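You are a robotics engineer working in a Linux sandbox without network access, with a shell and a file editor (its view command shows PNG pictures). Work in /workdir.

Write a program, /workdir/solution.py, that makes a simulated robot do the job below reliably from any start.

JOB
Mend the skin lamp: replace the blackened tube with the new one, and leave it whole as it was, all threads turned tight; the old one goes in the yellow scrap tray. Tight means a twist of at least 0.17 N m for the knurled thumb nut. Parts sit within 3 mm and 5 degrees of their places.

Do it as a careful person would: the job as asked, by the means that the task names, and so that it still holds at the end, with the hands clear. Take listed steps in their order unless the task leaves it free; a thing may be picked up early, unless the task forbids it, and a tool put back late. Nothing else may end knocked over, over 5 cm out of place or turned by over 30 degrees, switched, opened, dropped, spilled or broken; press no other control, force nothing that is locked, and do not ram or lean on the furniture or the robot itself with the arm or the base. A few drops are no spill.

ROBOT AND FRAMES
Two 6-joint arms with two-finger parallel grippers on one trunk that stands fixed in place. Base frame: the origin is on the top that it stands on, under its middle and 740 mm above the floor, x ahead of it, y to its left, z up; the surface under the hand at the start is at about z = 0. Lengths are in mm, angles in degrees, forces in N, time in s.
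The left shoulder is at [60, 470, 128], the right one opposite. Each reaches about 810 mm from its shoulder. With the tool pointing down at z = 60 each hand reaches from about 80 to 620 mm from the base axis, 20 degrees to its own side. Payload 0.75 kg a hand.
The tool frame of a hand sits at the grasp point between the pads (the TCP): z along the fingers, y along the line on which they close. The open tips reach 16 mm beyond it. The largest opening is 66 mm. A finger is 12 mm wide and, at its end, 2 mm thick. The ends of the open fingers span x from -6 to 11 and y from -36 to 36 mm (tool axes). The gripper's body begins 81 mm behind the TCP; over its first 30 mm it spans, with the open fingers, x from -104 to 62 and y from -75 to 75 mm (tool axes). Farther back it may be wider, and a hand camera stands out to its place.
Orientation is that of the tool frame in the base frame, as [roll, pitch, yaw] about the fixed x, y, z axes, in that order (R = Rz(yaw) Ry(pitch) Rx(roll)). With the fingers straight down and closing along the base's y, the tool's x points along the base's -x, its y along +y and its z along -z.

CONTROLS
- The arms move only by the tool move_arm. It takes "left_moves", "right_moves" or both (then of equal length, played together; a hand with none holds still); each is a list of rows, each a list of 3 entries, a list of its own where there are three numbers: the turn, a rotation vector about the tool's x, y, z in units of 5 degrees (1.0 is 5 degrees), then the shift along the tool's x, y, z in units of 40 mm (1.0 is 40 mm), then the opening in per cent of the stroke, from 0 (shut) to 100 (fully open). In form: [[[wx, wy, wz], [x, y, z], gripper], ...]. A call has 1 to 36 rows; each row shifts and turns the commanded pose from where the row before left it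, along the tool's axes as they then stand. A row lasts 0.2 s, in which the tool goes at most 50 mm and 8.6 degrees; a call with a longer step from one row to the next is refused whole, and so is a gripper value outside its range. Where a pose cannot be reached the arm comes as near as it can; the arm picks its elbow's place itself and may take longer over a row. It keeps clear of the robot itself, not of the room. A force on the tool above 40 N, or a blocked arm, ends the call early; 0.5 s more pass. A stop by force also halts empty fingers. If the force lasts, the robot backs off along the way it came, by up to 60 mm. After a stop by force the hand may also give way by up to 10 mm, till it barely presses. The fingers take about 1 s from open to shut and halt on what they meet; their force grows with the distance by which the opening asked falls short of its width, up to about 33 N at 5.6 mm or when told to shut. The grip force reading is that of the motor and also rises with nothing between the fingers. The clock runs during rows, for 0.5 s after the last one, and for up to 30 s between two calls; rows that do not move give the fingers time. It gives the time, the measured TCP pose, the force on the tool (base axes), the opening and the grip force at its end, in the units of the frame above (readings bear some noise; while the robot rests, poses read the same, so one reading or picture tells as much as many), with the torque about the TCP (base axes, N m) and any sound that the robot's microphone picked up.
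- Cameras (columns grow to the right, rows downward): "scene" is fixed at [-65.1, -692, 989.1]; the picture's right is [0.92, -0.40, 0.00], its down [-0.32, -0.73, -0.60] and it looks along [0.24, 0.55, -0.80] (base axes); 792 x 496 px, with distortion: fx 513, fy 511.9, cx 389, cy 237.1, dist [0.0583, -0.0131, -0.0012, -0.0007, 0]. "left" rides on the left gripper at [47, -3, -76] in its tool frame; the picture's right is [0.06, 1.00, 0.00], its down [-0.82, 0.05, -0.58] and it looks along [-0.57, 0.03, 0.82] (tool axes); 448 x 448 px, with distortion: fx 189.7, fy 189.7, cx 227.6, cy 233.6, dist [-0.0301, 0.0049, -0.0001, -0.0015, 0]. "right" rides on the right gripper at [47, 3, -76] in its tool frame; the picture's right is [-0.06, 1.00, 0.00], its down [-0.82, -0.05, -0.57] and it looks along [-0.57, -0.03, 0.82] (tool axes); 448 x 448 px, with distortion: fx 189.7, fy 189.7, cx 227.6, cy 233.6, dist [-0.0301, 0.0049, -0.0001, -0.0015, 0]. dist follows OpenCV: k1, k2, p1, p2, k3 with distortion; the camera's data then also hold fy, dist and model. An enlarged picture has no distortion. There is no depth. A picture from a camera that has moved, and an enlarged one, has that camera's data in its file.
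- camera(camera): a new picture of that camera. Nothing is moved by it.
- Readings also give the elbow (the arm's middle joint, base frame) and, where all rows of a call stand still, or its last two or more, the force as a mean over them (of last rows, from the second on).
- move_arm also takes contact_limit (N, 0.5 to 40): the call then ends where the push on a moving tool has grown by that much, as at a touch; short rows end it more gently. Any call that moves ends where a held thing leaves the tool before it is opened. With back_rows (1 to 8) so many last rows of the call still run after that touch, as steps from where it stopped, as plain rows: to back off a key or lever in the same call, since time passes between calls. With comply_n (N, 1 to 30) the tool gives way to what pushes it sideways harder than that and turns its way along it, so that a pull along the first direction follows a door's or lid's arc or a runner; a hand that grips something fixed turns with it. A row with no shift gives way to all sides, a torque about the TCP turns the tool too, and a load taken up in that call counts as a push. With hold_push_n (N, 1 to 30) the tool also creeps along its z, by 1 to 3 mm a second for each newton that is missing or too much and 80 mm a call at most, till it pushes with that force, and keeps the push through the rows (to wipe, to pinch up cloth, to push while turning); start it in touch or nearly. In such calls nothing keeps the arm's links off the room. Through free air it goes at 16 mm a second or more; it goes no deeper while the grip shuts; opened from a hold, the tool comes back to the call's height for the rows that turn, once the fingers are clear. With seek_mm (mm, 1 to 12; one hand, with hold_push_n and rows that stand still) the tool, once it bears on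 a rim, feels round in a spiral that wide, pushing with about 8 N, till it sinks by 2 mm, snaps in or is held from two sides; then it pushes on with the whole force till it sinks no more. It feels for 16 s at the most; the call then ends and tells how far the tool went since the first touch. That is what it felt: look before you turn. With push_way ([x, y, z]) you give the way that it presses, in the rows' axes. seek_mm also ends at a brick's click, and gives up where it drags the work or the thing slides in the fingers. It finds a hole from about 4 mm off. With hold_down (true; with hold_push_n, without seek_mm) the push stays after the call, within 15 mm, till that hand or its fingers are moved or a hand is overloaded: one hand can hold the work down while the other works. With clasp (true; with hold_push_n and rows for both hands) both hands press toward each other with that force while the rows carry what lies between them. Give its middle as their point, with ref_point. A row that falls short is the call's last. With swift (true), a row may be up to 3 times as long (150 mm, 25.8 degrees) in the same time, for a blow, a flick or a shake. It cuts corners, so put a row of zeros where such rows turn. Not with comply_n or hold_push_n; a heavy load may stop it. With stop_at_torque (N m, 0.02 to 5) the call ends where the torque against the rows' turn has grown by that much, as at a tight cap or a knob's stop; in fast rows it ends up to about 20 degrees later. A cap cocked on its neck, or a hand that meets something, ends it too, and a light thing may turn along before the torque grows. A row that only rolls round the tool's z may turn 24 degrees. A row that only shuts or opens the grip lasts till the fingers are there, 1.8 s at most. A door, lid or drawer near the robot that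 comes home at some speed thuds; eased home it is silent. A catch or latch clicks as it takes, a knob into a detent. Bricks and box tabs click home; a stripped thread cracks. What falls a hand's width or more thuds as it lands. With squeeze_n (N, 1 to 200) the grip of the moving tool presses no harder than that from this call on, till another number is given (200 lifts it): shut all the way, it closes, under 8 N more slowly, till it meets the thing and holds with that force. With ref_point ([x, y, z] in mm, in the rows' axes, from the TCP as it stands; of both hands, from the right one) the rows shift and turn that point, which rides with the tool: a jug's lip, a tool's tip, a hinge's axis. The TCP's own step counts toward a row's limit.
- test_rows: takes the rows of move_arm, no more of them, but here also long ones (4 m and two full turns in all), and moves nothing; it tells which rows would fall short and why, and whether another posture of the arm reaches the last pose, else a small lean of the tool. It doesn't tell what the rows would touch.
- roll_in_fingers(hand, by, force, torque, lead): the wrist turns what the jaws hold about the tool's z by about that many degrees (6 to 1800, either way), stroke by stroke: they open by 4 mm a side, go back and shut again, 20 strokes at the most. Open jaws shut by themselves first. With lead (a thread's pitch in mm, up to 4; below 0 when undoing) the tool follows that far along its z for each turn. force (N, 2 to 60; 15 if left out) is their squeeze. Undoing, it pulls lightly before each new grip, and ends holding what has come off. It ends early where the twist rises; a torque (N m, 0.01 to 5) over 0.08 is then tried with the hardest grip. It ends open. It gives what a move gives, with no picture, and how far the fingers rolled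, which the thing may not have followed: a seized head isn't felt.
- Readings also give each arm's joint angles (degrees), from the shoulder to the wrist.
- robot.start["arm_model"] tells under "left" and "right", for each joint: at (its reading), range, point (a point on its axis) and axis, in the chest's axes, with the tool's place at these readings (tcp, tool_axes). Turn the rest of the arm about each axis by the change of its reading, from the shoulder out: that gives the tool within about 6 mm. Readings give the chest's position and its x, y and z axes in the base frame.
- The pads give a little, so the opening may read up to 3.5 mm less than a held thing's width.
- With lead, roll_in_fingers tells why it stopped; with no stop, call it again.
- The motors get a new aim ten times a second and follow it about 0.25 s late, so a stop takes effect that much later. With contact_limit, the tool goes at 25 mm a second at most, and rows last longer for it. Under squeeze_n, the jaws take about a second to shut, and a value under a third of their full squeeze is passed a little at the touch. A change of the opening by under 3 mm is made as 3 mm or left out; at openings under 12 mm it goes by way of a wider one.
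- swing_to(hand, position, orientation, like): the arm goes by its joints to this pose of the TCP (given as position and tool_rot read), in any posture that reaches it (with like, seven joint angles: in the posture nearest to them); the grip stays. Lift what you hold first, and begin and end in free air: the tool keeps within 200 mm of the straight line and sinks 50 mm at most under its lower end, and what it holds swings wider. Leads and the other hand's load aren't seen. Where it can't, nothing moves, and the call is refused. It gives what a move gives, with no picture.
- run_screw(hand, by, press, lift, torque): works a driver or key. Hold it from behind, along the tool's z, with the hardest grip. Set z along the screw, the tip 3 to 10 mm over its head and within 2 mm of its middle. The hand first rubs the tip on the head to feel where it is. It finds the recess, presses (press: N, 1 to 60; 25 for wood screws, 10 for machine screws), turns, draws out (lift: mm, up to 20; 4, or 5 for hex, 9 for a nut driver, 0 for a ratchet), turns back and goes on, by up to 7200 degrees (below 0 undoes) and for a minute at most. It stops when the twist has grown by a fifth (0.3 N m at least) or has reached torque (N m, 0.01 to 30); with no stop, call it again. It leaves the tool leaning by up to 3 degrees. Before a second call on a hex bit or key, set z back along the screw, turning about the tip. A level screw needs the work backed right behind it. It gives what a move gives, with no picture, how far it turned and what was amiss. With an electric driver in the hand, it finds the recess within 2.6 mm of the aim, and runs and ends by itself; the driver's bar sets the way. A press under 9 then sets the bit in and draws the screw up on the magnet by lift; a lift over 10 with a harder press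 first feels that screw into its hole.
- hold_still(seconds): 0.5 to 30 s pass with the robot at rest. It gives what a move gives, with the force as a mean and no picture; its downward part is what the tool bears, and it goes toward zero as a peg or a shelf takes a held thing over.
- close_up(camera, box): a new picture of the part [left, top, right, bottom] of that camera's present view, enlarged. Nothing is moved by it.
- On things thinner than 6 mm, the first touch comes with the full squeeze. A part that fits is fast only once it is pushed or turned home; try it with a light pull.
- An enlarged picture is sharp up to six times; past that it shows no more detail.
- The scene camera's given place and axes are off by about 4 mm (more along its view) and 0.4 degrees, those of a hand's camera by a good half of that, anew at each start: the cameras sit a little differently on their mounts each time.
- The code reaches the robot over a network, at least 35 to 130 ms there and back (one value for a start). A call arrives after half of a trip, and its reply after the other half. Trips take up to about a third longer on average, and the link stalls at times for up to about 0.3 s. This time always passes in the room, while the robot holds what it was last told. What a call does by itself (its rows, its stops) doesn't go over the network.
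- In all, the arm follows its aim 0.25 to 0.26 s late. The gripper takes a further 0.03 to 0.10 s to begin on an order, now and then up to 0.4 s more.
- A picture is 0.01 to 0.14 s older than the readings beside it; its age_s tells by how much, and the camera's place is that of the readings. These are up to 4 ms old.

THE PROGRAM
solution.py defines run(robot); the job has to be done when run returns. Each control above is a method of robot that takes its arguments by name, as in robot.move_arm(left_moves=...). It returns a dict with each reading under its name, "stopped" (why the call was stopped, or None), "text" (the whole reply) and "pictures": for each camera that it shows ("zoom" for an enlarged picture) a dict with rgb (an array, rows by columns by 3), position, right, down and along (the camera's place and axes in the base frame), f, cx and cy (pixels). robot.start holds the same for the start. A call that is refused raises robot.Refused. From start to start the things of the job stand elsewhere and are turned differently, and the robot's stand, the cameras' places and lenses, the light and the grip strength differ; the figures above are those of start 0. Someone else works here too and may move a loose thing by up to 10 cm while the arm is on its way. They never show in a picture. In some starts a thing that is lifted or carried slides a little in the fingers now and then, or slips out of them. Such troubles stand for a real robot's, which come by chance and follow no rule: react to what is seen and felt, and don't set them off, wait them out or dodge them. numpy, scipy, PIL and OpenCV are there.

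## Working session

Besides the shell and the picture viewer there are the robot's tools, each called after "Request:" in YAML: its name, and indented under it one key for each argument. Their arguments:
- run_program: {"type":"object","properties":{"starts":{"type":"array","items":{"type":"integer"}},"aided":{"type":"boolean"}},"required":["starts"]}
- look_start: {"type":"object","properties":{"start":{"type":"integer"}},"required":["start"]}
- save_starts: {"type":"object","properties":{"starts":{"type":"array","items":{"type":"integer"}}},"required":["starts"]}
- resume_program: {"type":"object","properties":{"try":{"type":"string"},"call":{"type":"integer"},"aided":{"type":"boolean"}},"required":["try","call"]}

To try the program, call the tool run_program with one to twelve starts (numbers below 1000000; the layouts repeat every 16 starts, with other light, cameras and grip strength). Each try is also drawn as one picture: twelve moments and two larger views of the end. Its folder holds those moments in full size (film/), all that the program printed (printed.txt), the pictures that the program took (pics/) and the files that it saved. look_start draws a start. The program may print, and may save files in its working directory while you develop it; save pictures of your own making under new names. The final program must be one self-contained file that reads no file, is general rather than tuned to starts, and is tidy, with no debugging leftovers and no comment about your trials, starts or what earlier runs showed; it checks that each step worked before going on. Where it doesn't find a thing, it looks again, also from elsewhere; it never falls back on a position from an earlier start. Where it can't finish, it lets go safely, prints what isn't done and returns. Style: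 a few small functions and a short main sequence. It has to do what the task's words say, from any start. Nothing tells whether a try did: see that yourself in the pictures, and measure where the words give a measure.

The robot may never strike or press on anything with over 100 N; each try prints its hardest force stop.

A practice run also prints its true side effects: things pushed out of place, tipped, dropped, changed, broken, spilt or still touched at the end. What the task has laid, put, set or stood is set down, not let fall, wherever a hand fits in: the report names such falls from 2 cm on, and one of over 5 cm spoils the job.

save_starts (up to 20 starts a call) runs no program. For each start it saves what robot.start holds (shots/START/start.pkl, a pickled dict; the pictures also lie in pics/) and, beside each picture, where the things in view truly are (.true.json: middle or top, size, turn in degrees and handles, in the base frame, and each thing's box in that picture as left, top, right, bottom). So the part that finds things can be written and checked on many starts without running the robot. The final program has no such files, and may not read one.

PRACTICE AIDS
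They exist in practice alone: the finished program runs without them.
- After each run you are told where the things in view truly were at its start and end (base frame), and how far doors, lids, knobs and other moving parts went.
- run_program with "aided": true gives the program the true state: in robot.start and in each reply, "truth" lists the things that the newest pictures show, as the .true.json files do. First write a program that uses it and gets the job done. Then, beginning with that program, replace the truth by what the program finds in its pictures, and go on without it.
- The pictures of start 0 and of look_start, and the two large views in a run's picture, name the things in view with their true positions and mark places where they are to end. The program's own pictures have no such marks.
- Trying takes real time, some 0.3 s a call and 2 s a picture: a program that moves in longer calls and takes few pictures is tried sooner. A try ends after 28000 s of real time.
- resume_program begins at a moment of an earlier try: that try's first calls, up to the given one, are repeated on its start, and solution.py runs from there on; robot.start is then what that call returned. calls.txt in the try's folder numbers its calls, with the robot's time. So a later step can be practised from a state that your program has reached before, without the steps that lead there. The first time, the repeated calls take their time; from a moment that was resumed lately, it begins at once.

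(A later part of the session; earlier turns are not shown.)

Request:
run_program:
  starts: [132,133,134,135,136,137,138,139,140,141,142,143]

```text
start 132: the program ran to its end; ended at 985 s after 564 calls; force stops 0; side effects: none; picture: runs/042_start132/film.png
truly, at the start (base frame, mm): lamp front cover middle [134.0, -130.0, 43.0], turned -90.0 degrees; white tube middle [84.0, -130.0, 30.0], turned -90.0 degrees; new tube middle [296.0, -231.0, 8.0], turned -109.0 degrees; knurled thumb nut middle [134.0, -43.0, 53.0], turned -90.0 degrees; knurled thumb nut middle [134.0, -217.0, 53.0], turned -90.0 degrees; blackened tube middle [184.0, -130.0, 30.0], turned -90.0 degrees; yellow scrap tray top [254.0, 160.0, 4.0], turned -90.0 degrees; lens tissue box middle [559.0, 420.0, 25.0], turned -79.0 degrees; tube packing rest middle [254.0, -470.0, 10.0], turned -90.0 degrees; leaflet middle [474.0, -89.0, 133.0], turned -95.0 degrees; yellow scrap tray middle [254.0, 160.0, 14.0], turned -90.0 degrees; drying beads tub middle [559.0, 800.0, 45.0], turned -102.0 degrees; skin lamp body middle [134.0, -197.0, 28.0], turned -90.0 degrees
truly, at the end (base frame, mm): lamp front cover middle [134.0, -132.0, 43.0], turned -92.0 degrees; white tube middle [84.0, -132.0, 30.0], turned -92.0 degrees; new tube middle [184.0, -134.0, 30.0], turned -92.0 degrees; knurled thumb nut middle [136.0, -46.0, 53.0], turned 21.0 degrees; knurled thumb nut middle [132.0, -220.0, 53.0], turned -175.0 degrees; blackened tube middle [252.0, 160.0, 12.0], turned -90.0 degrees; yellow scrap tray top [257.0, 159.0, 4.0], turned -91.0 degrees; tube packing rest middle [254.0, -470.0, 10.0], turned -90.0 degrees; lens tissue box middle [559.0, 420.0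, 25.0], turned -79.0 degrees; yellow scrap tray middle [257.0, 159.0, 14.0], turned -91.0 degrees
The lamp is mended.

start 133: the program ran to its end; ended at 966 s after 555 calls; force stops 0; side effects: none; picture: runs/042_start133/film.png
truly, at the start (base frame, mm): lamp front cover middle [134.0, -130.0, 43.0], turned -90.0 degrees; white tube middle [84.0, -130.0, 30.0], turned -90.0 degrees; new tube middle [265.0, -341.0, 8.0], turned 86.0 degrees; knurled thumb nut middle [134.0, -43.0, 53.0], turned -90.0 degrees; knurled thumb nut middle [134.0, -217.0, 53.0], turned -90.0 degrees; blackened tube middle [184.0, -130.0, 30.0], turned -90.0 degrees; yellow scrap tray top [254.0, 160.0, 4.0], turned -90.0 degrees; lens tissue box middle [559.0, 420.0, 25.0], turned -79.0 degrees; leaflet middle [452.0, -223.0, 133.0], turned -102.0 degrees; tube packing rest middle [219.0, -477.0, 10.0], turned -98.0 degrees; yellow scrap tray middle [254.0, 160.0, 14.0], turned -90.0 degrees; drying beads tub middle [559.0, 800.0, 45.0], turned -102.0 degrees; skin lamp body middle [134.0, -198.0, 28.0], turned -90.0 degrees
truly, at the end (base frame, mm): lamp front cover middle [124.0, -143.0, 43.0], turned -88.0 degrees; white tube middle [74.0, -145.0, 30.0], turned -88.0 degrees; new tube middle [174.0, -141.0, 30.0], turned 92.0 degrees; knurled thumb nut middle [121.0, -56.0, 53.0], turned 43.0 degrees; knurled thumb nut middle [128.0, -230.0, 53.0], turned -170.0 degrees; blackened tube middle [252.0, 160.0, 12.0], turned -90.0 degrees; yellow scrap tray top [254.0, 159.0, 4.0], turned -90.0 degrees; tube packing rest middle [219.0, -477.0, 10.0], turned -98.0 degrees; leaflet middle [452.0, -223.0, 133.0], turned -102.0 degrees; lens tissue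 box middle [559.0, 420.0, 25.0], turned -79.0 degrees; yellow scrap tray middle [254.0, 159.0, 14.0], turned -90.0 degrees
scrap_tube: the old tube doesn't lie in the tray
The lamp is mended.

start 134: the program ran to its end; ended at 940 s after 526 calls; force stops 0; side effects: none; picture: runs/042_start134/film.png
truly, at the start (base frame, mm): lamp front cover middle [134.0, -130.0, 43.0], turned -90.0 degrees; white tube middle [84.0, -130.0, 30.0], turned -90.0 degrees; new tube middle [337.0, -359.0, 11.0], turned -17.0 degrees; knurled thumb nut middle [134.0, -43.0, 53.0], turned -90.0 degrees; knurled thumb nut middle [134.0, -217.0, 53.0], turned -90.0 degrees; blackened tube middle [184.0, -130.0, 30.0], turned -90.0 degrees; yellow scrap tray top [254.0, 160.0, 4.0], turned -90.0 degrees; tube packing rest middle [372.0, -406.0, 10.0], turned -124.0 degrees; lens tissue box middle [559.0, 420.0, 25.0], turned -79.0 degrees; skin lamp body middle [134.0, -198.0, 28.0], turned -90.0 degrees; drying beads tub middle [559.0, 800.0, 45.0], turned -102.0 degrees; yellow scrap tray middle [254.0, 160.0, 14.0], turned -90.0 degrees; leaflet middle [480.0, -68.0, 133.0], turned -101.0 degrees
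truly, at the end (base frame, mm): lamp front cover middle [126.0, -144.0, 43.0], turned -88.0 degrees; white tube middle [76.0, -146.0, 30.0], turned -88.0 degrees; new tube middle [176.0, -142.0, 30.0], turned 92.0 degrees; knurled thumb nut middle [122.0, -57.0, 53.0], turned 44.0 degrees; knurled thumb nut middle [129.0, -231.0, 53.0], turned -173.0 degrees; blackened tube middle [256.0, 162.0, 12.0], turned -88.0 degrees; yellow scrap tray top [250.0, 160.0, 4.0], turned -88.0 degrees; tube packing rest middle [372.0, -406.0, 10.0], turned -124.0 degrees; lens tissue box middle [559.0, 420.0, 25.0], turned -79.0 degrees; yellow scrap tray middle [250.0, 160.0, 14.0], turned -88.0 degrees
The lamp is mended.

start 135: the program ran to its end; ended at 1008 s after 594 calls; force stops 0; side effects: none; picture: runs/042_start135/film.png
truly, at the start (base frame, mm): lamp front cover middle [134.0, -130.0, 43.0], turned -90.0 degrees; white tube middle [84.0, -130.0, 30.0], turned -90.0 degrees; new tube middle [298.0, -407.0, 12.0], turned -154.0 degrees; knurled thumb nut middle [134.0, -43.0, 53.0], turned -90.0 degrees; knurled thumb nut middle [134.0, -217.0, 53.0], turned -90.0 degrees; blackened tube middle [184.0, -130.0, 30.0], turned -90.0 degrees; yellow scrap tray top [254.0, 160.0, 4.0], turned -90.0 degrees; tube packing rest middle [315.0, -374.0, 10.0], turned -93.0 degrees; lens tissue box middle [559.0, 420.0, 25.0], turned -79.0 degrees; leaflet middle [494.0, -112.0, 133.0], turned -81.0 degrees; skin lamp body middle [134.0, -198.0, 28.0], turned -90.0 degrees; yellow scrap tray middle [254.0, 160.0, 14.0], turned -90.0 degrees; drying beads tub middle [559.0, 800.0, 45.0], turned -102.0 degrees
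truly, at the end (base frame, mm): lamp front cover middle [132.0, -141.0, 43.0], turned -90.0 degrees; white tube middle [82.0, -139.0, 30.0], turned -90.0 degrees; new tube middle [182.0, -140.0, 30.0], turned -90.0 degrees; knurled thumb nut middle [133.0, -53.0, 53.0], turned 42.0 degrees; knurled thumb nut middle [131.0, -227.0, 53.0], turned -174.0 degrees; blackened tube middle [255.0, 162.0, 12.0], turned -89.0 degrees; yellow scrap tray top [258.0, 161.0, 4.0], turned -90.0 degrees; tube packing rest middle [323.0, -381.0, 10.0], turned -95.0 degrees; yellow scrap tray middle [258.0, 161.0, 14.0], turned -90.0 degrees
The lamp is mended.

start 136: the program ran to its end; ended at 1263 s after 685 calls; force stops 0; side effects: none; picture: runs/042_start136/film.png
truly, at the start (base frame, mm): lamp front cover middle [134.0, -130.0, 43.0], turned -90.0 degrees; white tube middle [84.0, -130.0, 30.0], turned -90.0 degrees; new tube middle [350.0, -358.0, 10.0], turned 24.0 degrees; knurled thumb nut middle [134.0, -43.0, 53.0], turned -90.0 degrees; knurled thumb nut middle [134.0, -217.0, 53.0], turned -90.0 degrees; blackened tube middle [184.0, -130.0, 30.0], turned -90.0 degrees; yellow scrap tray top [254.0, 160.0, 4.0], turned -90.0 degrees; lens tissue box middle [559.0, 420.0, 25.0], turned -79.0 degrees; tube packing rest middle [266.0, -400.0, 10.0], turned -79.0 degrees; yellow scrap tray middle [254.0, 160.0, 14.0], turned -90.0 degrees; drying beads tub middle [559.0, 800.0, 45.0], turned -102.0 degrees; skin lamp body middle [134.0, -198.0, 28.0], turned -90.0 degrees
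truly, at the end (base frame, mm): lamp front cover middle [127.0, -145.0, 43.0], turned -88.0 degrees; white tube middle [78.0, -146.0, 30.0], turned -88.0 degrees; new tube middle [178.0, -142.0, 30.0], turned 92.0 degrees; knurled thumb nut middle [124.0, -57.0, 53.0], turned 50.0 degrees; knurled thumb nut middle [131.0, -231.0, 53.0], turned -177.0 degrees; blackened tube middle [257.0, 150.0, 12.0], turned -88.0 degrees; yellow scrap tray top [255.0, 158.0, 4.0], turned -90.0 degrees; tube packing rest middle [266.0, -400.0, 10.0], turned -79.0 degrees; lens tissue box middle [559.0, 420.0, 25.0], turned -79.0 degrees; yellow scrap tray middle [255.0, 158.0, 14.0], turned -90.0 degrees; skin lamp body middle [130.0, -212.0, 28.0], turned -88.0 degrees
take_off_cover: the cover slipped out of the fingers
scrap_tube: the old tube slipped out of the fingers
The lamp is mended.

start 137: the program ran to its end; ended at 1177 s after 660 calls; force stops 0; side effects: none; picture: runs/042_start137/film.png
truly, at the start (base frame, mm): lamp front cover middle [134.0, -130.0, 43.0], turned -90.0 degrees; white tube middle [84.0, -130.0, 30.0], turned -90.0 degrees; new tube middle [222.0, -646.0, 8.0], turned 46.0 degrees; knurled thumb nut middle [134.0, -43.0, 53.0], turned -90.0 degrees; knurled thumb nut middle [134.0, -217.0, 53.0], turned -90.0 degrees; blackened tube middle [184.0, -130.0, 30.0], turned -90.0 degrees; yellow scrap tray top [254.0, 160.0, 4.0], turned -90.0 degrees; lens tissue box middle [559.0, 420.0, 25.0], turned -79.0 degrees; leaflet middle [472.0, -217.0, 133.0], turned -81.0 degrees; skin lamp body middle [134.0, -197.0, 28.0], turned -90.0 degrees; yellow scrap tray middle [254.0, 160.0, 14.0], turned -90.0 degrees;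 tube packing rest middle [194.0, -511.0, 10.0], turned -110.0 degrees; drying beads tub middle [559.0, 800.0, 45.0], turned -102.0 degrees
truly, at the end (base frame, mm): lamp front cover middle [133.0, -141.0, 43.0], turned -90.0 degrees; white tube middle [83.0, -140.0, 30.0], turned -90.0 degrees; new tube middle [183.0, -141.0, 30.0], turned 90.0 degrees; knurled thumb nut middle [133.0, -53.0, 53.0], turned 17.0 degrees; knurled thumb nut middle [133.0, -227.0, 53.0], turned -91.0 degrees; blackened tube middle [251.0, 162.0, 12.0], turned -90.0 degrees; yellow scrap tray top [256.0, 162.0, 4.0], turned -90.0 degrees; tube packing rest middle [194.0, -511.0, 10.0], turned -110.0 degrees; leaflet middle [472.0, -217.0, 133.0], turned -81.0 degrees; lens tissue box middle [559.0, 420.0, 25.0], turned -79.0 degrees; yellow scrap tray middle [256.0, 162.0, 14.0], turned -90.0 degrees; skin lamp body middle [133.0, -208.0, 28.0], turned -90.0 degrees
take_off_nut: the nut slipped out of the fingers
take_off_nut: the nut isn't on its stud
The lamp is mended.

start 138: the program ran to its end; ended at 1542 s after 851 calls; force stops 0; side effects: none; picture: runs/042_start138/film.png
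truly, at the start (base frame, mm): lamp front cover middle [134.0, -130.0, 43.0], turned -90.0 degrees; white tube middle [84.0, -130.0, 30.0], turned -90.0 degrees; new tube middle [302.0, -351.0, 8.0], turned -165.0 degrees; knurled thumb nut middle [134.0, -43.0, 53.0], turned -90.0 degrees; knurled thumb nut middle [134.0, -217.0, 53.0], turned -90.0 degrees; blackened tube middle [184.0, -130.0, 30.0], turned -90.0 degrees; yellow scrap tray top [254.0, 160.0, 4.0], turned -90.0 degrees; lens tissue box middle [559.0, 420.0, 25.0], turned -79.0 degrees; tube packing rest middle [306.0, -488.0, 10.0], turned -66.0 degrees; skin lamp body middle [134.0, -197.0, 28.0], turned -90.0 degrees; yellow scrap tray middle [254.0, 160.0, 14.0], turned -90.0 degrees; drying beads tub middle [559.0, 800.0, 45.0], turned -102.0 degrees; leaflet middle [476.0, -16.0, 133.0], turned -91.0 degrees
truly, at the end (base frame, mm): lamp front cover middle [120.0, -147.0, 43.0], turned -86.0 degrees; white tube middle [71.0, -150.0, 30.0], turned -86.0 degrees; new tube middle [171.0, -143.0, 30.0], turned -86.0 degrees; knurled thumb nut middle [115.0, -60.0, 53.0], turned -17.0 degrees; knurled thumb nut middle [127.0, -233.0, 53.0], turned -171.0 degrees; blackened tube middle [252.0, 165.0, 12.0], turned -89.0 degrees; yellow scrap tray top [248.0, 163.0, 4.0], turned -89.0 degrees; tube packing rest middle [306.0, -488.0, 10.0], turned -66.0 degrees; lens tissue box middle [559.0, 420.0, 25.0], turned -79.0 degrees; yellow scrap tray middle [248.0, 163.0, 14.0], turned -89.0 degrees
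take_off_nut: the nut slipped out of the fingers
take_off_nut: the nut isn't on its stud
take_off_nut: the lying nut slipped out of the fingers
The lamp is mended.

start 139: the program ran to its end; ended at 1034 s after 580 calls; force stops 0; side effects: none; picture: runs/042_start139/film.png
truly, at the start (base frame, mm): lamp front cover middle [134.0, -130.0, 43.0], turned -90.0 degrees; white tube middle [84.0, -130.0, 30.0], turned -90.0 degrees; new tube middle [296.0, -394.0, 10.0], turned -90.0 degrees; knurled thumb nut middle [134.0, -43.0, 53.0], turned -90.0 degrees; knurled thumb nut middle [134.0, -217.0, 53.0], turned -90.0 degrees; blackened tube middle [184.0, -130.0, 30.0], turned -90.0 degrees; yellow scrap tray top [254.0, 160.0, 4.0], turned -90.0 degrees; lens tissue box middle [559.0, 420.0, 25.0], turned -79.0 degrees; tube packing rest middle [275.0, -460.0, 10.0], turned -67.0 degrees; leaflet middle [473.0, -198.0, 133.0], turned -97.0 degrees; yellow scrap tray middle [254.0, 160.0, 14.0], turned -90.0 degrees; drying beads tub middle [559.0, 800.0, 45.0], turned -102.0 degrees
truly, at the end (base frame, mm): lamp front cover middle [129.0, -143.0, 43.0], turned -88.0 degrees; white tube middle [78.0, -145.0, 30.0], turned -88.0 degrees; new tube middle [178.0, -142.0, 30.0], turned -88.0 degrees; knurled thumb nut middle [126.0, -56.0, 53.0], turned 51.0 degrees; knurled thumb nut middle [131.0, -230.0, 53.0], turned -175.0 degrees; blackened tube middle [252.0, 161.0, 12.0], turned -90.0 degrees; yellow scrap tray top [254.0, 159.0, 4.0], turned -90.0 degrees; tube packing rest middle [275.0, -460.0, 10.0], turned -67.0 degrees; lens tissue box middle [559.0, 420.0, 25.0], turned -79.0 degrees; leaflet middle [473.0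, -198.0, 133.0], turned -97.0 degrees; yellow scrap tray middle [254.0, 159.0, 14.0], turned -90.0 degrees
put_on_cover: the cover slipped out of the fingers
The lamp is mended.

start 140: the program ran to its end; ended at 1009 s after 575 calls; force stops 0; side effects: none; picture: runs/042_start140/film.png
truly, at the start (base frame, mm): lamp front cover middle [134.0, -130.0, 43.0], turned -90.0 degrees; white tube middle [84.0, -130.0, 30.0], turned -90.0 degrees; new tube middle [280.0, -277.0, 8.0], turned 133.0 degrees; knurled thumb nut middle [134.0, -43.0, 53.0], turned -90.0 degrees; knurled thumb nut middle [134.0, -217.0, 53.0], turned -90.0 degrees; blackened tube middle [184.0, -130.0, 30.0], turned -90.0 degrees; yellow scrap tray top [254.0, 160.0, 4.0], turned -90.0 degrees; yellow scrap tray middle [254.0, 160.0, 14.0], turned -90.0 degrees; leaflet middle [497.0, -143.0, 133.0], turned -87.0 degrees; skin lamp body middle [134.0, -198.0, 28.0], turned -90.0 degrees; tube packing rest middle [254.0, -470.0, 10.0], turned -90.0 degrees
truly, at the end (base frame, mm): lamp front cover middle [134.0, -143.0, 43.0], turned -89.0 degrees; white tube middle [84.0, -143.0, 30.0], turned -89.0 degrees; new tube middle [184.0, -142.0, 30.0], turned -90.0 degrees; knurled thumb nut middle [133.0, -55.0, 53.0], turned 27.0 degrees; knurled thumb nut middle [135.0, -229.0, 53.0], turned -173.0 degrees; blackened tube middle [255.0, 163.0, 12.0], turned -91.0 degrees; yellow scrap tray top [257.0, 161.0, 4.0], turned -91.0 degrees; tube packing rest middle [254.0, -470.0, 10.0], turned -90.0 degrees; lens tissue box middle [559.0, 420.0, 25.0], turned -79.0 degrees; yellow scrap tray middle [257.0, 161.0, 14.0], turned -91.0 degrees; leaflet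 middle [497.0, -143.0, 133.0], turned -87.0 degrees; skin lamp body middle [135.0, -210.0, 28.0], turned -89.0 degrees
The lamp is mended.

start 141: the program ran to its end; ended at 1065 s after 604 calls; force stops 0; side effects: none; picture: runs/042_start141/film.png
truly, at the start (base frame, mm): lamp front cover middle [134.0, -130.0, 43.0], turned -90.0 degrees; white tube middle [84.0, -130.0, 30.0], turned -90.0 degrees; new tube middle [325.0, -401.0, 8.0], turned 81.0 degrees; knurled thumb nut middle [134.0, -43.0, 53.0], turned -90.0 degrees; knurled thumb nut middle [134.0, -217.0, 53.0], turned -90.0 degrees; blackened tube middle [184.0, -130.0, 30.0], turned -90.0 degrees; yellow scrap tray top [254.0, 160.0, 4.0], turned -90.0 degrees; tube packing rest middle [254.0, -470.0, 10.0], turned -90.0 degrees; lens tissue box middle [559.0, 420.0, 25.0], turned -79.0 degrees; leaflet middle [482.0, -243.0, 133.0], turned -96.0 degrees; skin lamp body middle [134.0, -197.0, 28.0], turned -90.0 degrees; yellow scrap tray middle [254.0, 160.0, 14.0], turned -90.0 degrees; drying beads tub middle [559.0, 800.0, 45.0], turned -102.0 degrees
truly, at the end (base frame, mm): lamp front cover middle [127.0, -139.0, 43.0], turned -89.0 degrees; white tube middle [78.0, -140.0, 30.0], turned -89.0 degrees; new tube middle [178.0, -138.0, 30.0], turned 91.0 degrees; knurled thumb nut middle [126.0, -52.0, 53.0], turned 22.0 degrees; knurled thumb nut middle [130.0, -226.0, 53.0], turned -99.0 degrees; blackened tube middle [256.0, 162.0, 12.0], turned -91.0 degrees; yellow scrap tray top [257.0, 160.0, 4.0], turned -91.0 degrees; tube packing rest middle [254.0, -470.0, 10.0], turned -90.0 degrees; leaflet middle [482.0, -243.0, 133.0], turned -96.0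 degrees; lens tissue box middle [559.0, 420.0, 25.0], turned -79.0 degrees; yellow scrap tray middle [257.0, 160.0, 14.0], turned -91.0 degrees; skin lamp body middle [129.0, -207.0, 28.0], turned -89.0 degrees
run_down_nut: the nut isn't where it was
The lamp is mended.

start 142: the program ran to its end; ended at 1006 s after 583 calls; force stops 0; side effects: none; picture: runs/042_start142/film.png
truly, at the start (base frame, mm): lamp front cover middle [134.0, -130.0, 43.0], turned -90.0 degrees; white tube middle [84.0, -130.0, 30.0], turned -90.0 degrees; new tube middle [333.0, -493.0, 8.0], turned 97.0 degrees; knurled thumb nut middle [134.0, -43.0, 53.0], turned -90.0 degrees; knurled thumb nut middle [134.0, -217.0, 53.0], turned -90.0 degrees; blackened tube middle [184.0, -130.0, 30.0], turned -90.0 degrees; yellow scrap tray top [254.0, 160.0, 4.0], turned -90.0 degrees; tube packing rest middle [254.0, -470.0, 10.0], turned -90.0 degrees; lens tissue box middle [559.0, 420.0, 25.0], turned -79.0 degrees; leaflet middle [449.0, -168.0, 133.0], turned -86.0 degrees; skin lamp body middle [134.0, -198.0, 28.0], turned -90.0 degrees; yellow scrap tray middle [254.0, 160.0, 14.0], turned -90.0 degrees
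truly, at the end (base frame, mm): lamp front cover middle [130.0, -136.0, 43.0], turned -92.0 degrees; white tube middle [80.0, -136.0, 30.0], turned -91.0 degrees; new tube middle [180.0, -138.0, 30.0], turned -91.0 degrees; knurled thumb nut middle [132.0, -50.0, 53.0], turned 26.0 degrees; knurled thumb nut middle [129.0, -224.0, 53.0], turned -178.0 degrees; blackened tube middle [255.0, 162.0, 12.0], turned -88.0 degrees; yellow scrap tray top [251.0, 160.0, 4.0], turned -89.0 degrees; tube packing rest middle [254.0, -470.0, 10.0], turned -90.0 degrees; lens tissue box middle [559.0, 420.0, 25.0], turned -79.0 degrees; leaflet middle [449.0, -168.0, 133.0], turned -86.0 degrees; yellow scrap tray middle [251.0, 160.0, 14.0], turned -89.0 degrees
The lamp is mended.

start 143: the program ran to its end; ended at 1023 s after 602 calls; force stops 0; side effects: none; picture: runs/042_start143/film.png
truly, at the start (base frame, mm): lamp front cover middle [134.0, -130.0, 43.0], turned -90.0 degrees; white tube middle [84.0, -130.0, 30.0], turned -90.0 degrees; new tube middle [304.0, -391.0, 16.0], turned 78.0 degrees; knurled thumb nut middle [134.0, -43.0, 53.0], turned -90.0 degrees; knurled thumb nut middle [134.0, -217.0, 53.0], turned -90.0 degrees; blackened tube middle [184.0, -130.0, 30.0], turned -90.0 degrees; yellow scrap tray top [254.0, 160.0, 4.0], turned -90.0 degrees; yellow scrap tray middle [254.0, 160.0, 14.0], turned -90.0 degrees; tube packing rest middle [286.0, -497.0, 10.0], turned -97.0 degrees; skin lamp body middle [134.0, -198.0, 28.0], turned -90.0 degrees; leaflet middle [475.0, -283.0, 133.0], turned -94.0 degrees
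truly, at the end (base frame, mm): lamp front cover middle [129.0, -143.0, 43.0], turned -89.0 degrees; white tube middle [79.0, -145.0, 30.0], turned -89.0 degrees; new tube middle [179.0, -143.0, 30.0], turned 91.0 degrees; knurled thumb nut middle [128.0, -57.0, 53.0], turned 46.0 degrees; knurled thumb nut middle [131.0, -231.0, 53.0], turned -172.0 degrees; blackened tube middle [257.0, 160.0, 12.0], turned -89.0 degrees; yellow scrap tray top [254.0, 159.0, 4.0], turned -90.0 degrees; tube packing rest middle [283.0, -497.0, 10.0], turned -95.0 degrees; leaflet middle [475.0, -283.0, 133.0], turned -94.0 degrees; yellow scrap tray middle [254.0, 159.0, 14.0], turned -90.0 degrees; skin lamp body middle [130.0, -211.0, 28.0], turned -89.0 degrees
The lamp is mended.
```

View /workdir/runs/042_start136/film.png

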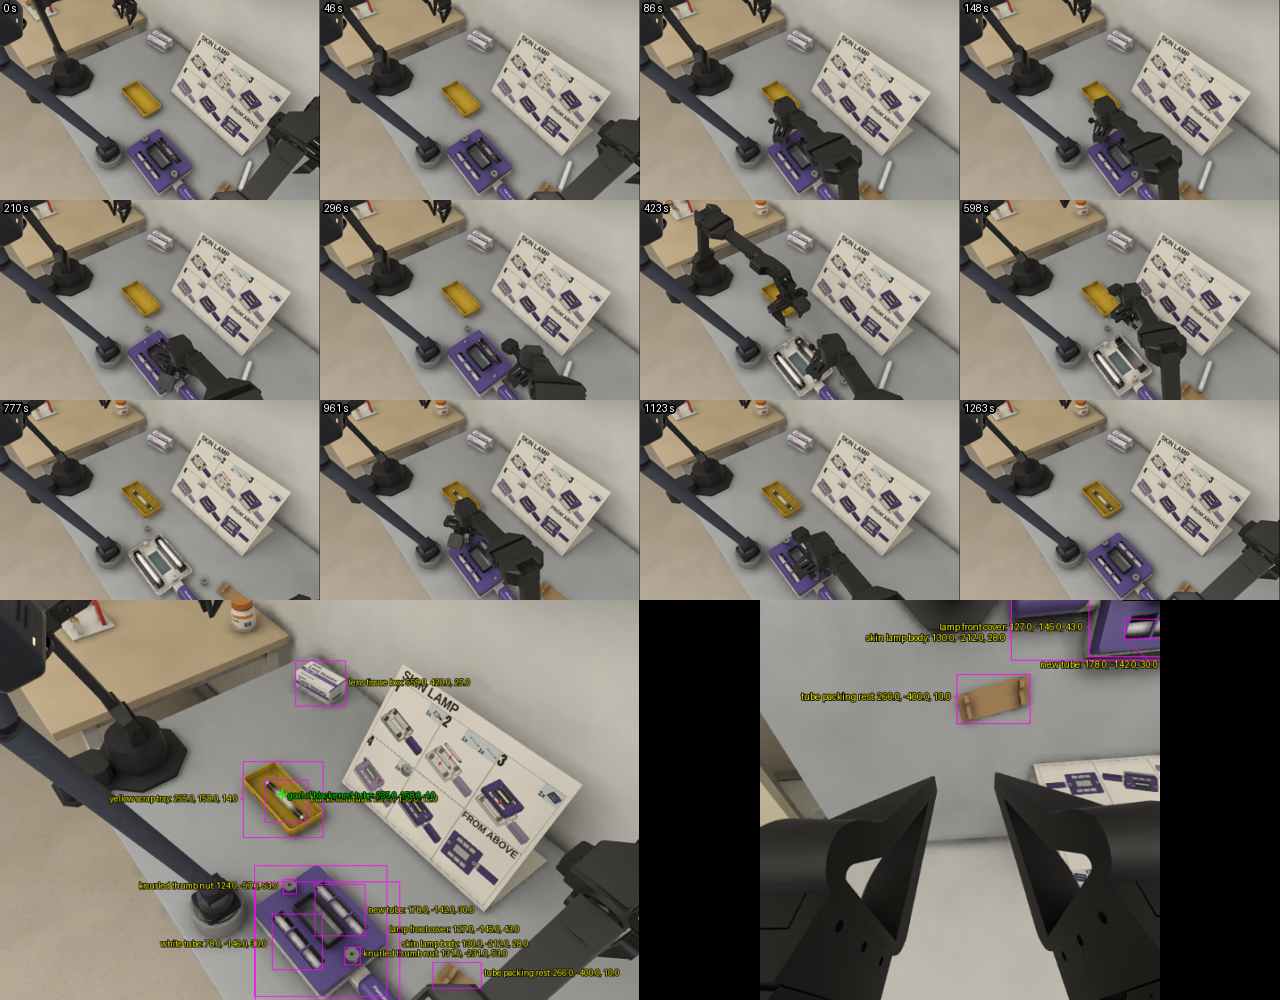

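```bash
cd /workdir && ls runs/042_start141 runs/042_start141/film; cmp solution.py runs/042_start141/solution.py && echo same; grep -c . runs/042_start133/calls.txt
```

```text
runs/042_start141:
calls.txt
film
film.png
pics
printed.txt
solution.py

runs/042_start141/film:
00_0s.png
01_45s.png
02_83s.png
03_122s.png
04_176s.png
05_244s.png
06_345s.png
07_486s.png
08_667s.png
09_783s.png
10_919s.png
11_1065s.png
same
555
```

Request:
run_program:
  starts: [144,145,146,147,2000,2001,2002,2003,2004,2005,2006,2007]

```text
start 144: the program ran to its end; ended at 1041 s after 592 calls; force stops 0; side effects: none; picture: runs/043_start144/film.png
truly, at the start (base frame, mm): lamp front cover middle [134.0, -130.0, 43.0], turned -90.0 degrees; white tube middle [84.0, -130.0, 30.0], turned -90.0 degrees; new tube middle [300.0, -514.0, 10.0], turned 135.0 degrees; knurled thumb nut middle [134.0, -43.0, 53.0], turned -90.0 degrees; knurled thumb nut middle [134.0, -217.0, 53.0], turned -90.0 degrees; blackened tube middle [184.0, -130.0, 30.0], turned -90.0 degrees; yellow scrap tray top [254.0, 160.0, 4.0], turned -90.0 degrees; yellow scrap tray middle [254.0, 160.0, 14.0], turned -90.0 degrees; leaflet middle [466.0, -169.0, 133.0], turned -83.0 degrees; tube packing rest middle [246.0, -483.0, 10.0], turned -77.0 degrees; skin lamp body middle [134.0, -198.0, 28.0], turned -90.0 degrees
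truly, at the end (base frame, mm): lamp front cover middle [127.0, -136.0, 43.0], turned -90.0 degrees; white tube middle [77.0, -136.0, 30.0], turned -90.0 degrees; new tube middle [177.0, -137.0, 30.0], turned -91.0 degrees; knurled thumb nut middle [128.0, -49.0, 53.0], turned 35.0 degrees; knurled thumb nut middle [127.0, -223.0, 53.0], turned 178.0 degrees; blackened tube middle [253.0, 163.0, 12.0], turned -90.0 degrees; yellow scrap tray top [256.0, 161.0, 4.0], turned -91.0 degrees; tube packing rest middle [246.0, -483.0, 10.0], turned -77.0 degrees; leaflet middle [466.0, -169.0, 133.0], turned -83.0 degrees; yellow scrap tray middle [256.0, 161.0, 14.0], turned -91.0 degrees
The lamp is mended.

start 145: the program ran to its end; ended at 1023 s after 597 calls; force stops 0; side effects: none; picture: runs/043_start145/film.png
truly, at the start (base frame, mm): lamp front cover middle [134.0, -130.0, 43.0], turned -90.0 degrees; white tube middle [84.0, -130.0, 30.0], turned -90.0 degrees; new tube middle [304.0, -340.0, 8.0], turned -91.0 degrees; knurled thumb nut middle [134.0, -43.0, 53.0], turned -90.0 degrees; knurled thumb nut middle [134.0, -217.0, 53.0], turned -90.0 degrees; blackened tube middle [184.0, -130.0, 30.0], turned -90.0 degrees; yellow scrap tray top [254.0, 160.0, 4.0], turned -90.0 degrees; tube packing rest middle [254.0, -470.0, 10.0], turned -90.0 degrees; lens tissue box middle [559.0, 420.0, 25.0], turned -79.0 degrees; leaflet middle [442.0, -153.0, 133.0], turned -86.0 degrees; skin lamp body middle [134.0, -198.0, 28.0], turned -90.0 degrees; yellow scrap tray middle [254.0, 160.0, 14.0], turned -90.0 degrees; drying beads tub middle [559.0, 800.0, 45.0], turned -102.0 degrees
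truly, at the end (base frame, mm): lamp front cover middle [120.0, -145.0, 43.0], turned -86.0 degrees; white tube middle [71.0, -148.0, 30.0], turned -85.0 degrees; new tube middle [170.0, -140.0, 30.0], turned -85.0 degrees; knurled thumb nut middle [113.0, -57.0, 53.0], turned 22.0 degrees; knurled thumb nut middle [127.0, -231.0, 53.0], turned -169.0 degrees; blackened tube middle [250.0, 170.0, 12.0], turned -89.0 degrees; yellow scrap tray top [248.0, 161.0, 4.0], turned -89.0 degrees; tube packing rest middle [254.0, -470.0, 10.0], turned -90.0 degrees; lens tissue box middle [559.0, 420.0, 25.0], turned -79.0 degrees; leaflet middle [442.0, -153.0, 133.0], turned -86.0 degrees; yellow scrap tray middle [248.0, 161.0, 14.0], turned -89.0 degrees
scrap_tube: the tray isn't where it was
The lamp is mended.

start 146: the program ran to its end; ended at 1027 s after 575 calls; force stops 0; side effects: none; picture: runs/043_start146/film.png
truly, at the start (base frame, mm): lamp front cover middle [134.0, -130.0, 43.0], turned -90.0 degrees; white tube middle [84.0, -130.0, 30.0], turned -90.0 degrees; new tube middle [313.0, -467.0, 11.0], turned 177.0 degrees; knurled thumb nut middle [134.0, -43.0, 53.0], turned -90.0 degrees; knurled thumb nut middle [134.0, -217.0, 53.0], turned -90.0 degrees; blackened tube middle [184.0, -130.0, 30.0], turned -90.0 degrees; yellow scrap tray top [254.0, 160.0, 4.0], turned -90.0 degrees; tube packing rest middle [269.0, -473.0, 10.0], turned -99.0 degrees; lens tissue box middle [559.0, 420.0, 25.0], turned -79.0 degrees; leaflet middle [463.0, -195.0, 133.0], turned -78.0 degrees; skin lamp body middle [134.0, -198.0, 28.0], turned -90.0 degrees; yellow scrap tray middle [254.0, 160.0, 14.0], turned -90.0 degrees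; drying beads tub middle [559.0, 800.0, 45.0], turned -102.0 degrees
truly, at the end (base frame, mm): lamp front cover middle [131.0, -135.0, 43.0], turned -92.0 degrees; white tube middle [81.0, -134.0, 30.0], turned -92.0 degrees; new tube middle [181.0, -137.0, 30.0], turned -92.0 degrees; knurled thumb nut middle [134.0, -49.0, 53.0], turned 26.0 degrees; knurled thumb nut middle [129.0, -223.0, 53.0], turned -174.0 degrees; blackened tube middle [253.0, 165.0, 12.0], turned -89.0 degrees; yellow scrap tray top [248.0, 163.0, 4.0], turned -89.0 degrees; tube packing rest middle [269.0, -473.0, 10.0], turned -99.0 degrees; lens tissue box middle [559.0, 420.0, 25.0], turned -79.0 degrees; leaflet middle [463.0, -195.0, 133.0], turned -78.0 degrees; yellow scrap tray middle [248.0, 163.0, 14.0], turned -89.0 degrees
The lamp is mended.

start 147: the program ran to its end; ended at 1003 s after 571 calls; force stops 0; side effects: none; picture: runs/043_start147/film.png
truly, at the start (base frame, mm): lamp front cover middle [134.0, -130.0, 43.0], turned -90.0 degrees; white tube middle [84.0, -130.0, 30.0], turned -90.0 degrees; new tube middle [350.0, -445.0, 8.0], turned -61.0 degrees; knurled thumb nut middle [134.0, -43.0, 53.0], turned -90.0 degrees; knurled thumb nut middle [134.0, -217.0, 53.0], turned -90.0 degrees; blackened tube middle [184.0, -130.0, 30.0], turned -90.0 degrees; yellow scrap tray top [254.0, 160.0, 4.0], turned -90.0 degrees; tube packing rest middle [254.0, -470.0, 10.0], turned -90.0 degrees; lens tissue box middle [559.0, 420.0, 25.0], turned -79.0 degrees; leaflet middle [443.0, -125.0, 133.0], turned -97.0 degrees; skin lamp body middle [134.0, -198.0, 28.0], turned -90.0 degrees; drying beads tub middle [559.0, 800.0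, 45.0], turned -102.0 degrees; yellow scrap tray middle [254.0, 160.0, 14.0], turned -90.0 degrees
truly, at the end (base frame, mm): lamp front cover middle [132.0, -136.0, 43.0], turned -91.0 degrees; white tube middle [82.0, -136.0, 30.0], turned -91.0 degrees; new tube middle [182.0, -138.0, 30.0], turned 89.0 degrees; knurled thumb nut middle [133.0, -50.0, 53.0], turned 14.0 degrees; knurled thumb nut middle [130.0, -224.0, 53.0], turned -176.0 degrees; blackened tube middle [258.0, 161.0, 12.0], turned -89.0 degrees; yellow scrap tray top [252.0, 160.0, 4.0], turned -89.0 degrees; tube packing rest middle [254.0, -470.0, 10.0], turned -90.0 degrees; lens tissue box middle [559.0, 420.0, 25.0], turned -79.0 degrees; leaflet middle [443.0, -125.0, 133.0], turned -97.0 degrees; yellow scrap tray middle [252.0, 160.0, 14.0], turned -89.0 degrees
The lamp is mended.

start 2000: the program ran to its end; ended at 960 s after 563 calls; force stops 0; side effects: none; picture: runs/043_start2000/film.png
truly, at the start (base frame, mm): lamp front cover middle [134.0, -130.0, 43.0], turned -90.0 degrees; white tube middle [84.0, -130.0, 30.0], turned -90.0 degrees; new tube middle [300.0, -514.0, 10.0], turned 135.0 degrees; knurled thumb nut middle [134.0, -43.0, 53.0], turned -90.0 degrees; knurled thumb nut middle [134.0, -217.0, 53.0], turned -90.0 degrees; blackened tube middle [184.0, -130.0, 30.0], turned -90.0 degrees; yellow scrap tray top [254.0, 160.0, 4.0], turned -90.0 degrees; lens tissue box middle [559.0, 420.0, 25.0], turned -79.0 degrees; tube packing rest middle [246.0, -483.0, 10.0], turned -77.0 degrees; leaflet middle [466.0, -169.0, 133.0], turned -83.0 degrees; yellow scrap tray middle [254.0, 160.0, 14.0], turned -90.0 degrees; drying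 beads tub middle [559.0, 800.0, 45.0], turned -102.0 degrees
truly, at the end (base frame, mm): lamp front cover middle [120.0, -142.0, 43.0], turned -87.0 degrees; white tube middle [70.0, -144.0, 30.0], turned -87.0 degrees; new tube middle [170.0, -139.0, 30.0], turned -87.0 degrees; knurled thumb nut middle [116.0, -55.0, 53.0], turned 24.0 degrees; knurled thumb nut middle [125.0, -229.0, 53.0], turned -177.0 degrees; blackened tube middle [258.0, 161.0, 12.0], turned -91.0 degrees; yellow scrap tray top [258.0, 160.0, 4.0], turned -91.0 degrees; tube packing rest middle [246.0, -483.0, 10.0], turned -77.0 degrees; lens tissue box middle [559.0, 420.0, 25.0], turned -79.0 degrees; leaflet middle [466.0, -169.0, 133.0], turned -83.0 degrees; yellow scrap tray middle [258.0, 160.0, 14.0], turned -91.0 degrees
The lamp is mended.

start 2001: the program ran to its end; ended at 978 s after 577 calls; force stops 0; side effects: none; picture: runs/043_start2001/film.png
truly, at the start (base frame, mm): lamp front cover middle [134.0, -130.0, 43.0], turned -90.0 degrees; white tube middle [84.0, -130.0, 30.0], turned -90.0 degrees; new tube middle [304.0, -340.0, 8.0], turned -91.0 degrees; knurled thumb nut middle [134.0, -43.0, 53.0], turned -90.0 degrees; knurled thumb nut middle [134.0, -217.0, 53.0], turned -90.0 degrees; blackened tube middle [184.0, -130.0, 30.0], turned -90.0 degrees; yellow scrap tray top [254.0, 160.0, 4.0], turned -90.0 degrees; tube packing rest middle [254.0, -470.0, 10.0], turned -90.0 degrees; lens tissue box middle [559.0, 420.0, 25.0], turned -79.0 degrees; leaflet middle [442.0, -153.0, 133.0], turned -86.0 degrees; skin lamp body middle [134.0, -198.0, 28.0], turned -90.0 degrees; drying beads tub middle [559.0, 800.0, 45.0],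 turned -102.0 degrees; yellow scrap tray middle [254.0, 160.0, 14.0], turned -90.0 degrees
truly, at the end (base frame, mm): lamp front cover middle [130.0, -139.0, 43.0], turned -90.0 degrees; white tube middle [80.0, -138.0, 30.0], turned -91.0 degrees; new tube middle [180.0, -139.0, 30.0], turned -91.0 degrees; knurled thumb nut middle [131.0, -52.0, 53.0], turned 20.0 degrees; knurled thumb nut middle [130.0, -226.0, 53.0], turned -180.0 degrees; blackened tube middle [254.0, 163.0, 12.0], turned -89.0 degrees; yellow scrap tray top [248.0, 161.0, 4.0], turned -89.0 degrees; tube packing rest middle [254.0, -470.0, 10.0], turned -90.0 degrees; lens tissue box middle [559.0, 420.0, 25.0], turned -79.0 degrees; leaflet middle [442.0, -153.0, 133.0], turned -86.0 degrees; yellow scrap tray middle [248.0, 161.0, 14.0], turned -89.0 degrees
The lamp is mended.

start 2002: the program ran to its end; ended at 975 s after 573 calls; force stops 0; side effects: none; picture: runs/043_start2002/film.png
truly, at the start (base frame, mm): lamp front cover middle [134.0, -130.0, 43.0], turned -90.0 degrees; white tube middle [84.0, -130.0, 30.0], turned -90.0 degrees; new tube middle [313.0, -467.0, 11.0], turned 177.0 degrees; knurled thumb nut middle [134.0, -43.0, 53.0], turned -90.0 degrees; knurled thumb nut middle [134.0, -217.0, 53.0], turned -90.0 degrees; blackened tube middle [184.0, -130.0, 30.0], turned -90.0 degrees; yellow scrap tray top [254.0, 160.0, 4.0], turned -90.0 degrees; lens tissue box middle [559.0, 420.0, 25.0], turned -79.0 degrees; leaflet middle [463.0, -195.0, 133.0], turned -78.0 degrees; tube packing rest middle [269.0, -473.0, 10.0], turned -99.0 degrees; yellow scrap tray middle [254.0, 160.0, 14.0], turned -90.0 degrees; drying beads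 tub middle [559.0, 800.0, 45.0], turned -102.0 degrees; skin lamp body middle [134.0, -198.0, 28.0], turned -90.0 degrees
truly, at the end (base frame, mm): lamp front cover middle [122.0, -143.0, 43.0], turned -88.0 degrees; white tube middle [72.0, -144.0, 30.0], turned -88.0 degrees; new tube middle [172.0, -140.0, 30.0], turned -88.0 degrees; knurled thumb nut middle [119.0, -55.0, 53.0], turned 37.0 degrees; knurled thumb nut middle [126.0, -229.0, 53.0], turned -169.0 degrees; blackened tube middle [255.0, 163.0, 12.0], turned -91.0 degrees; yellow scrap tray top [258.0, 160.0, 4.0], turned -91.0 degrees; tube packing rest middle [269.0, -473.0, 10.0], turned -99.0 degrees; lens tissue box middle [559.0, 420.0, 25.0], turned -79.0 degrees; leaflet middle [463.0, -195.0, 133.0], turned -78.0 degrees; yellow scrap tray middle [258.0, 160.0, 14.0], turned -91.0 degrees
The lamp is mended.

start 2003: the program ran to its end; ended at 998 s after 563 calls; force stops 0; side effects: none; picture: runs/043_start2003/film.png
truly, at the start (base frame, mm): lamp front cover middle [134.0, -130.0, 43.0], turned -90.0 degrees; white tube middle [84.0, -130.0, 30.0], turned -90.0 degrees; new tube middle [350.0, -445.0, 8.0], turned -61.0 degrees; knurled thumb nut middle [134.0, -43.0, 53.0], turned -90.0 degrees; knurled thumb nut middle [134.0, -217.0, 53.0], turned -90.0 degrees; blackened tube middle [184.0, -130.0, 30.0], turned -90.0 degrees; yellow scrap tray top [254.0, 160.0, 4.0], turned -90.0 degrees; lens tissue box middle [559.0, 420.0, 25.0], turned -79.0 degrees; tube packing rest middle [254.0, -470.0, 10.0], turned -90.0 degrees; yellow scrap tray middle [254.0, 160.0, 14.0], turned -90.0 degrees; drying beads tub middle [559.0, 800.0, 45.0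], turned -102.0 degrees; leaflet middle [443.0, -125.0, 133.0], turned -97.0 degrees
truly, at the end (base frame, mm): lamp front cover middle [128.0, -141.0, 43.0], turned -89.0 degrees; white tube middle [77.0, -142.0, 30.0], turned -89.0 degrees; new tube middle [177.0, -140.0, 30.0], turned 91.0 degrees; knurled thumb nut middle [126.0, -54.0, 53.0], turned 36.0 degrees; knurled thumb nut middle [129.0, -228.0, 53.0], turned -180.0 degrees; blackened tube middle [254.0, 161.0, 12.0], turned -91.0 degrees; yellow scrap tray top [257.0, 160.0, 4.0], turned -91.0 degrees; tube packing rest middle [254.0, -470.0, 10.0], turned -90.0 degrees; lens tissue box middle [559.0, 420.0, 25.0], turned -79.0 degrees; yellow scrap tray middle [257.0, 160.0, 14.0], turned -91.0 degrees; leaflet middle [443.0, -125.0, 133.0], turned -97.0 degrees
put_in_tube: something is in the way of the fingers
The lamp is mended.

start 2004: the program ran to its end; ended at 962 s after 561 calls; force stops 0; side effects: none; picture: runs/043_start2004/film.png
truly, at the start (base frame, mm): lamp front cover middle [134.0, -130.0, 43.0], turned -90.0 degrees; white tube middle [84.0, -130.0, 30.0], turned -90.0 degrees; new tube middle [296.0, -231.0, 8.0], turned -109.0 degrees; knurled thumb nut middle [134.0, -43.0, 53.0], turned -90.0 degrees; knurled thumb nut middle [134.0, -217.0, 53.0], turned -90.0 degrees; blackened tube middle [184.0, -130.0, 30.0], turned -90.0 degrees; yellow scrap tray top [254.0, 160.0, 4.0], turned -90.0 degrees; tube packing rest middle [254.0, -470.0, 10.0], turned -90.0 degrees; lens tissue box middle [559.0, 420.0, 25.0], turned -79.0 degrees; yellow scrap tray middle [254.0, 160.0, 14.0], turned -90.0 degrees; drying beads tub middle [559.0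, 800.0, 45.0], turned -102.0 degrees; skin lamp body middle [134.0, -198.0, 28.0], turned -90.0 degrees
truly, at the end (base frame, mm): lamp front cover middle [132.0, -133.0, 43.0], turned -91.0 degrees; white tube middle [82.0, -133.0, 30.0], turned -91.0 degrees; new tube middle [182.0, -134.0, 30.0], turned -91.0 degrees; knurled thumb nut middle [133.0, -47.0, 53.0], turned 22.0 degrees; knurled thumb nut middle [130.0, -221.0, 53.0], turned -177.0 degrees; blackened tube middle [258.0, 162.0, 12.0], turned -89.0 degrees; yellow scrap tray top [252.0, 160.0, 4.0], turned -89.0 degrees; tube packing rest middle [254.0, -470.0, 10.0], turned -90.0 degrees; lens tissue box middle [559.0, 420.0, 25.0], turned -79.0 degrees; yellow scrap tray middle [252.0, 160.0, 14.0], turned -89.0 degrees
The lamp is mended.

start 2005: the program ran to its end; ended at 956 s after 532 calls; force stops 0; side effects: none; picture: runs/043_start2005/film.png
truly, at the start (base frame, mm): lamp front cover middle [134.0, -130.0, 43.0], turned -90.0 degrees; white tube middle [84.0, -130.0, 30.0], turned -90.0 degrees; new tube middle [265.0, -341.0, 8.0], turned 86.0 degrees; knurled thumb nut middle [134.0, -43.0, 53.0], turned -90.0 degrees; knurled thumb nut middle [134.0, -217.0, 53.0], turned -90.0 degrees; blackened tube middle [184.0, -130.0, 30.0], turned -90.0 degrees; yellow scrap tray top [254.0, 160.0, 4.0], turned -90.0 degrees; lens tissue box middle [559.0, 420.0, 25.0], turned -79.0 degrees; leaflet middle [452.0, -223.0, 133.0], turned -102.0 degrees; tube packing rest middle [219.0, -477.0, 10.0], turned -98.0 degrees; skin lamp body middle [134.0, -198.0, 28.0], turned -90.0 degrees; yellow scrap tray middle [254.0, 160.0, 14.0], turned -90.0 degrees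; drying beads tub middle [559.0, 800.0, 45.0], turned -102.0 degrees
truly, at the end (base frame, mm): lamp front cover middle [128.0, -143.0, 43.0], turned -89.0 degrees; white tube middle [78.0, -144.0, 30.0], turned -89.0 degrees; new tube middle [178.0, -142.0, 30.0], turned 91.0 degrees; knurled thumb nut middle [127.0, -56.0, 53.0], turned 46.0 degrees; knurled thumb nut middle [130.0, -230.0, 53.0], turned -160.0 degrees; blackened tube middle [256.0, 161.0, 12.0], turned -89.0 degrees; yellow scrap tray top [251.0, 160.0, 4.0], turned -89.0 degrees; tube packing rest middle [219.0, -477.0, 10.0], turned -98.0 degrees; leaflet middle [452.0, -223.0, 133.0], turned -102.0 degrees; lens tissue box middle [559.0, 420.0, 25.0], turned -79.0 degrees; yellow scrap tray middle [251.0, 160.0, 14.0], turned -89.0 degrees
The lamp is mended.

start 2006: the program ran to its end; ended at 1068 s after 587 calls; force stops 0; side effects: none; picture: runs/043_start2006/film.png
truly, at the start (base frame, mm): lamp front cover middle [134.0, -130.0, 43.0], turned -90.0 degrees; white tube middle [84.0, -130.0, 30.0], turned -90.0 degrees; new tube middle [337.0, -359.0, 11.0], turned -17.0 degrees; knurled thumb nut middle [134.0, -43.0, 53.0], turned -90.0 degrees; knurled thumb nut middle [134.0, -217.0, 53.0], turned -90.0 degrees; blackened tube middle [184.0, -130.0, 30.0], turned -90.0 degrees; yellow scrap tray top [254.0, 160.0, 4.0], turned -90.0 degrees; tube packing rest middle [372.0, -406.0, 10.0], turned -124.0 degrees; lens tissue box middle [559.0, 420.0, 25.0], turned -79.0 degrees; yellow scrap tray middle [254.0, 160.0, 14.0], turned -90.0 degrees; drying beads tub middle [559.0, 800.0, 45.0], turned -102.0 degrees; skin lamp body middle [134.0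, -197.0, 28.0], turned -90.0 degrees
truly, at the end (base frame, mm): lamp front cover middle [125.0, -145.0, 43.0], turned -88.0 degrees; white tube middle [76.0, -146.0, 30.0], turned -88.0 degrees; new tube middle [176.0, -142.0, 30.0], turned 92.0 degrees; knurled thumb nut middle [122.0, -57.0, 53.0], turned 47.0 degrees; knurled thumb nut middle [129.0, -231.0, 53.0], turned -178.0 degrees; blackened tube middle [254.0, 161.0, 12.0], turned -89.0 degrees; yellow scrap tray top [251.0, 160.0, 4.0], turned -89.0 degrees; tube packing rest middle [372.0, -406.0, 10.0], turned -124.0 degrees; lens tissue box middle [559.0, 420.0, 25.0], turned -79.0 degrees; yellow scrap tray middle [251.0, 160.0, 14.0], turned -89.0 degrees; skin lamp body middle [128.0, -212.0, 28.0], turned -88.0 degrees
The lamp is mended.

start 2007: the program ran to its end; ended at 1001 s after 552 calls; force stops 0; side effects: none; picture: runs/043_start2007/film.png
truly, at the start (base frame, mm): lamp front cover middle [134.0, -130.0, 43.0], turned -90.0 degrees; white tube middle [84.0, -130.0, 30.0], turned -90.0 degrees; new tube middle [298.0, -407.0, 12.0], turned -154.0 degrees; knurled thumb nut middle [134.0, -43.0, 53.0], turned -90.0 degrees; knurled thumb nut middle [134.0, -217.0, 53.0], turned -90.0 degrees; blackened tube middle [184.0, -130.0, 30.0], turned -90.0 degrees; yellow scrap tray top [254.0, 160.0, 4.0], turned -90.0 degrees; tube packing rest middle [315.0, -374.0, 10.0], turned -93.0 degrees; lens tissue box middle [559.0, 420.0, 25.0], turned -79.0 degrees; leaflet middle [494.0, -112.0, 133.0], turned -81.0 degrees; yellow scrap tray middle [254.0, 160.0, 14.0], turned -90.0 degrees; drying beads tub middle [559.0, 800.0, 45.0], turned -102.0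 degrees; skin lamp body middle [134.0, -198.0, 28.0], turned -90.0 degrees
truly, at the end (base frame, mm): lamp front cover middle [125.0, -143.0, 43.0], turned -88.0 degrees; white tube middle [75.0, -145.0, 30.0], turned -88.0 degrees; new tube middle [175.0, -141.0, 30.0], turned -88.0 degrees; knurled thumb nut middle [122.0, -56.0, 53.0], turned 39.0 degrees; knurled thumb nut middle [128.0, -230.0, 53.0], turned -172.0 degrees; blackened tube middle [258.0, 162.0, 12.0], turned -89.0 degrees; yellow scrap tray top [251.0, 161.0, 4.0], turned -89.0 degrees; tube packing rest middle [328.0, -380.0, 10.0], turned -107.0 degrees; lens tissue box middle [559.0, 420.0, 25.0], turned -79.0 degrees; yellow scrap tray middle [251.0, 161.0, 14.0], turned -89.0 degrees
The lamp is mended.
```

```bash
cd /workdir && cmp solution.py runs/043_start2007/solution.py && echo same && python - <<'E'
import glob
from PIL import Image, ImageDraw
fs=[sorted(glob.glob(d+'/film/11_*'))[0] for d in sorted(glob.glob('runs/04[23]_*'))]
W,H=396,248; S=Image.new('RGB',(W*4,H*6))
for i,f in enumerate(fs):
    im=Image.open(f).convert('RGB').resize((W,H)); ImageDraw.Draw(im).text((3,14),f.split('/')[1][9:],fill='red'); S.paste(im,(i%4*W,i//4*H))
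S.save('v/ends.png'); print(len(fs))
E
```

```text
same
24
```

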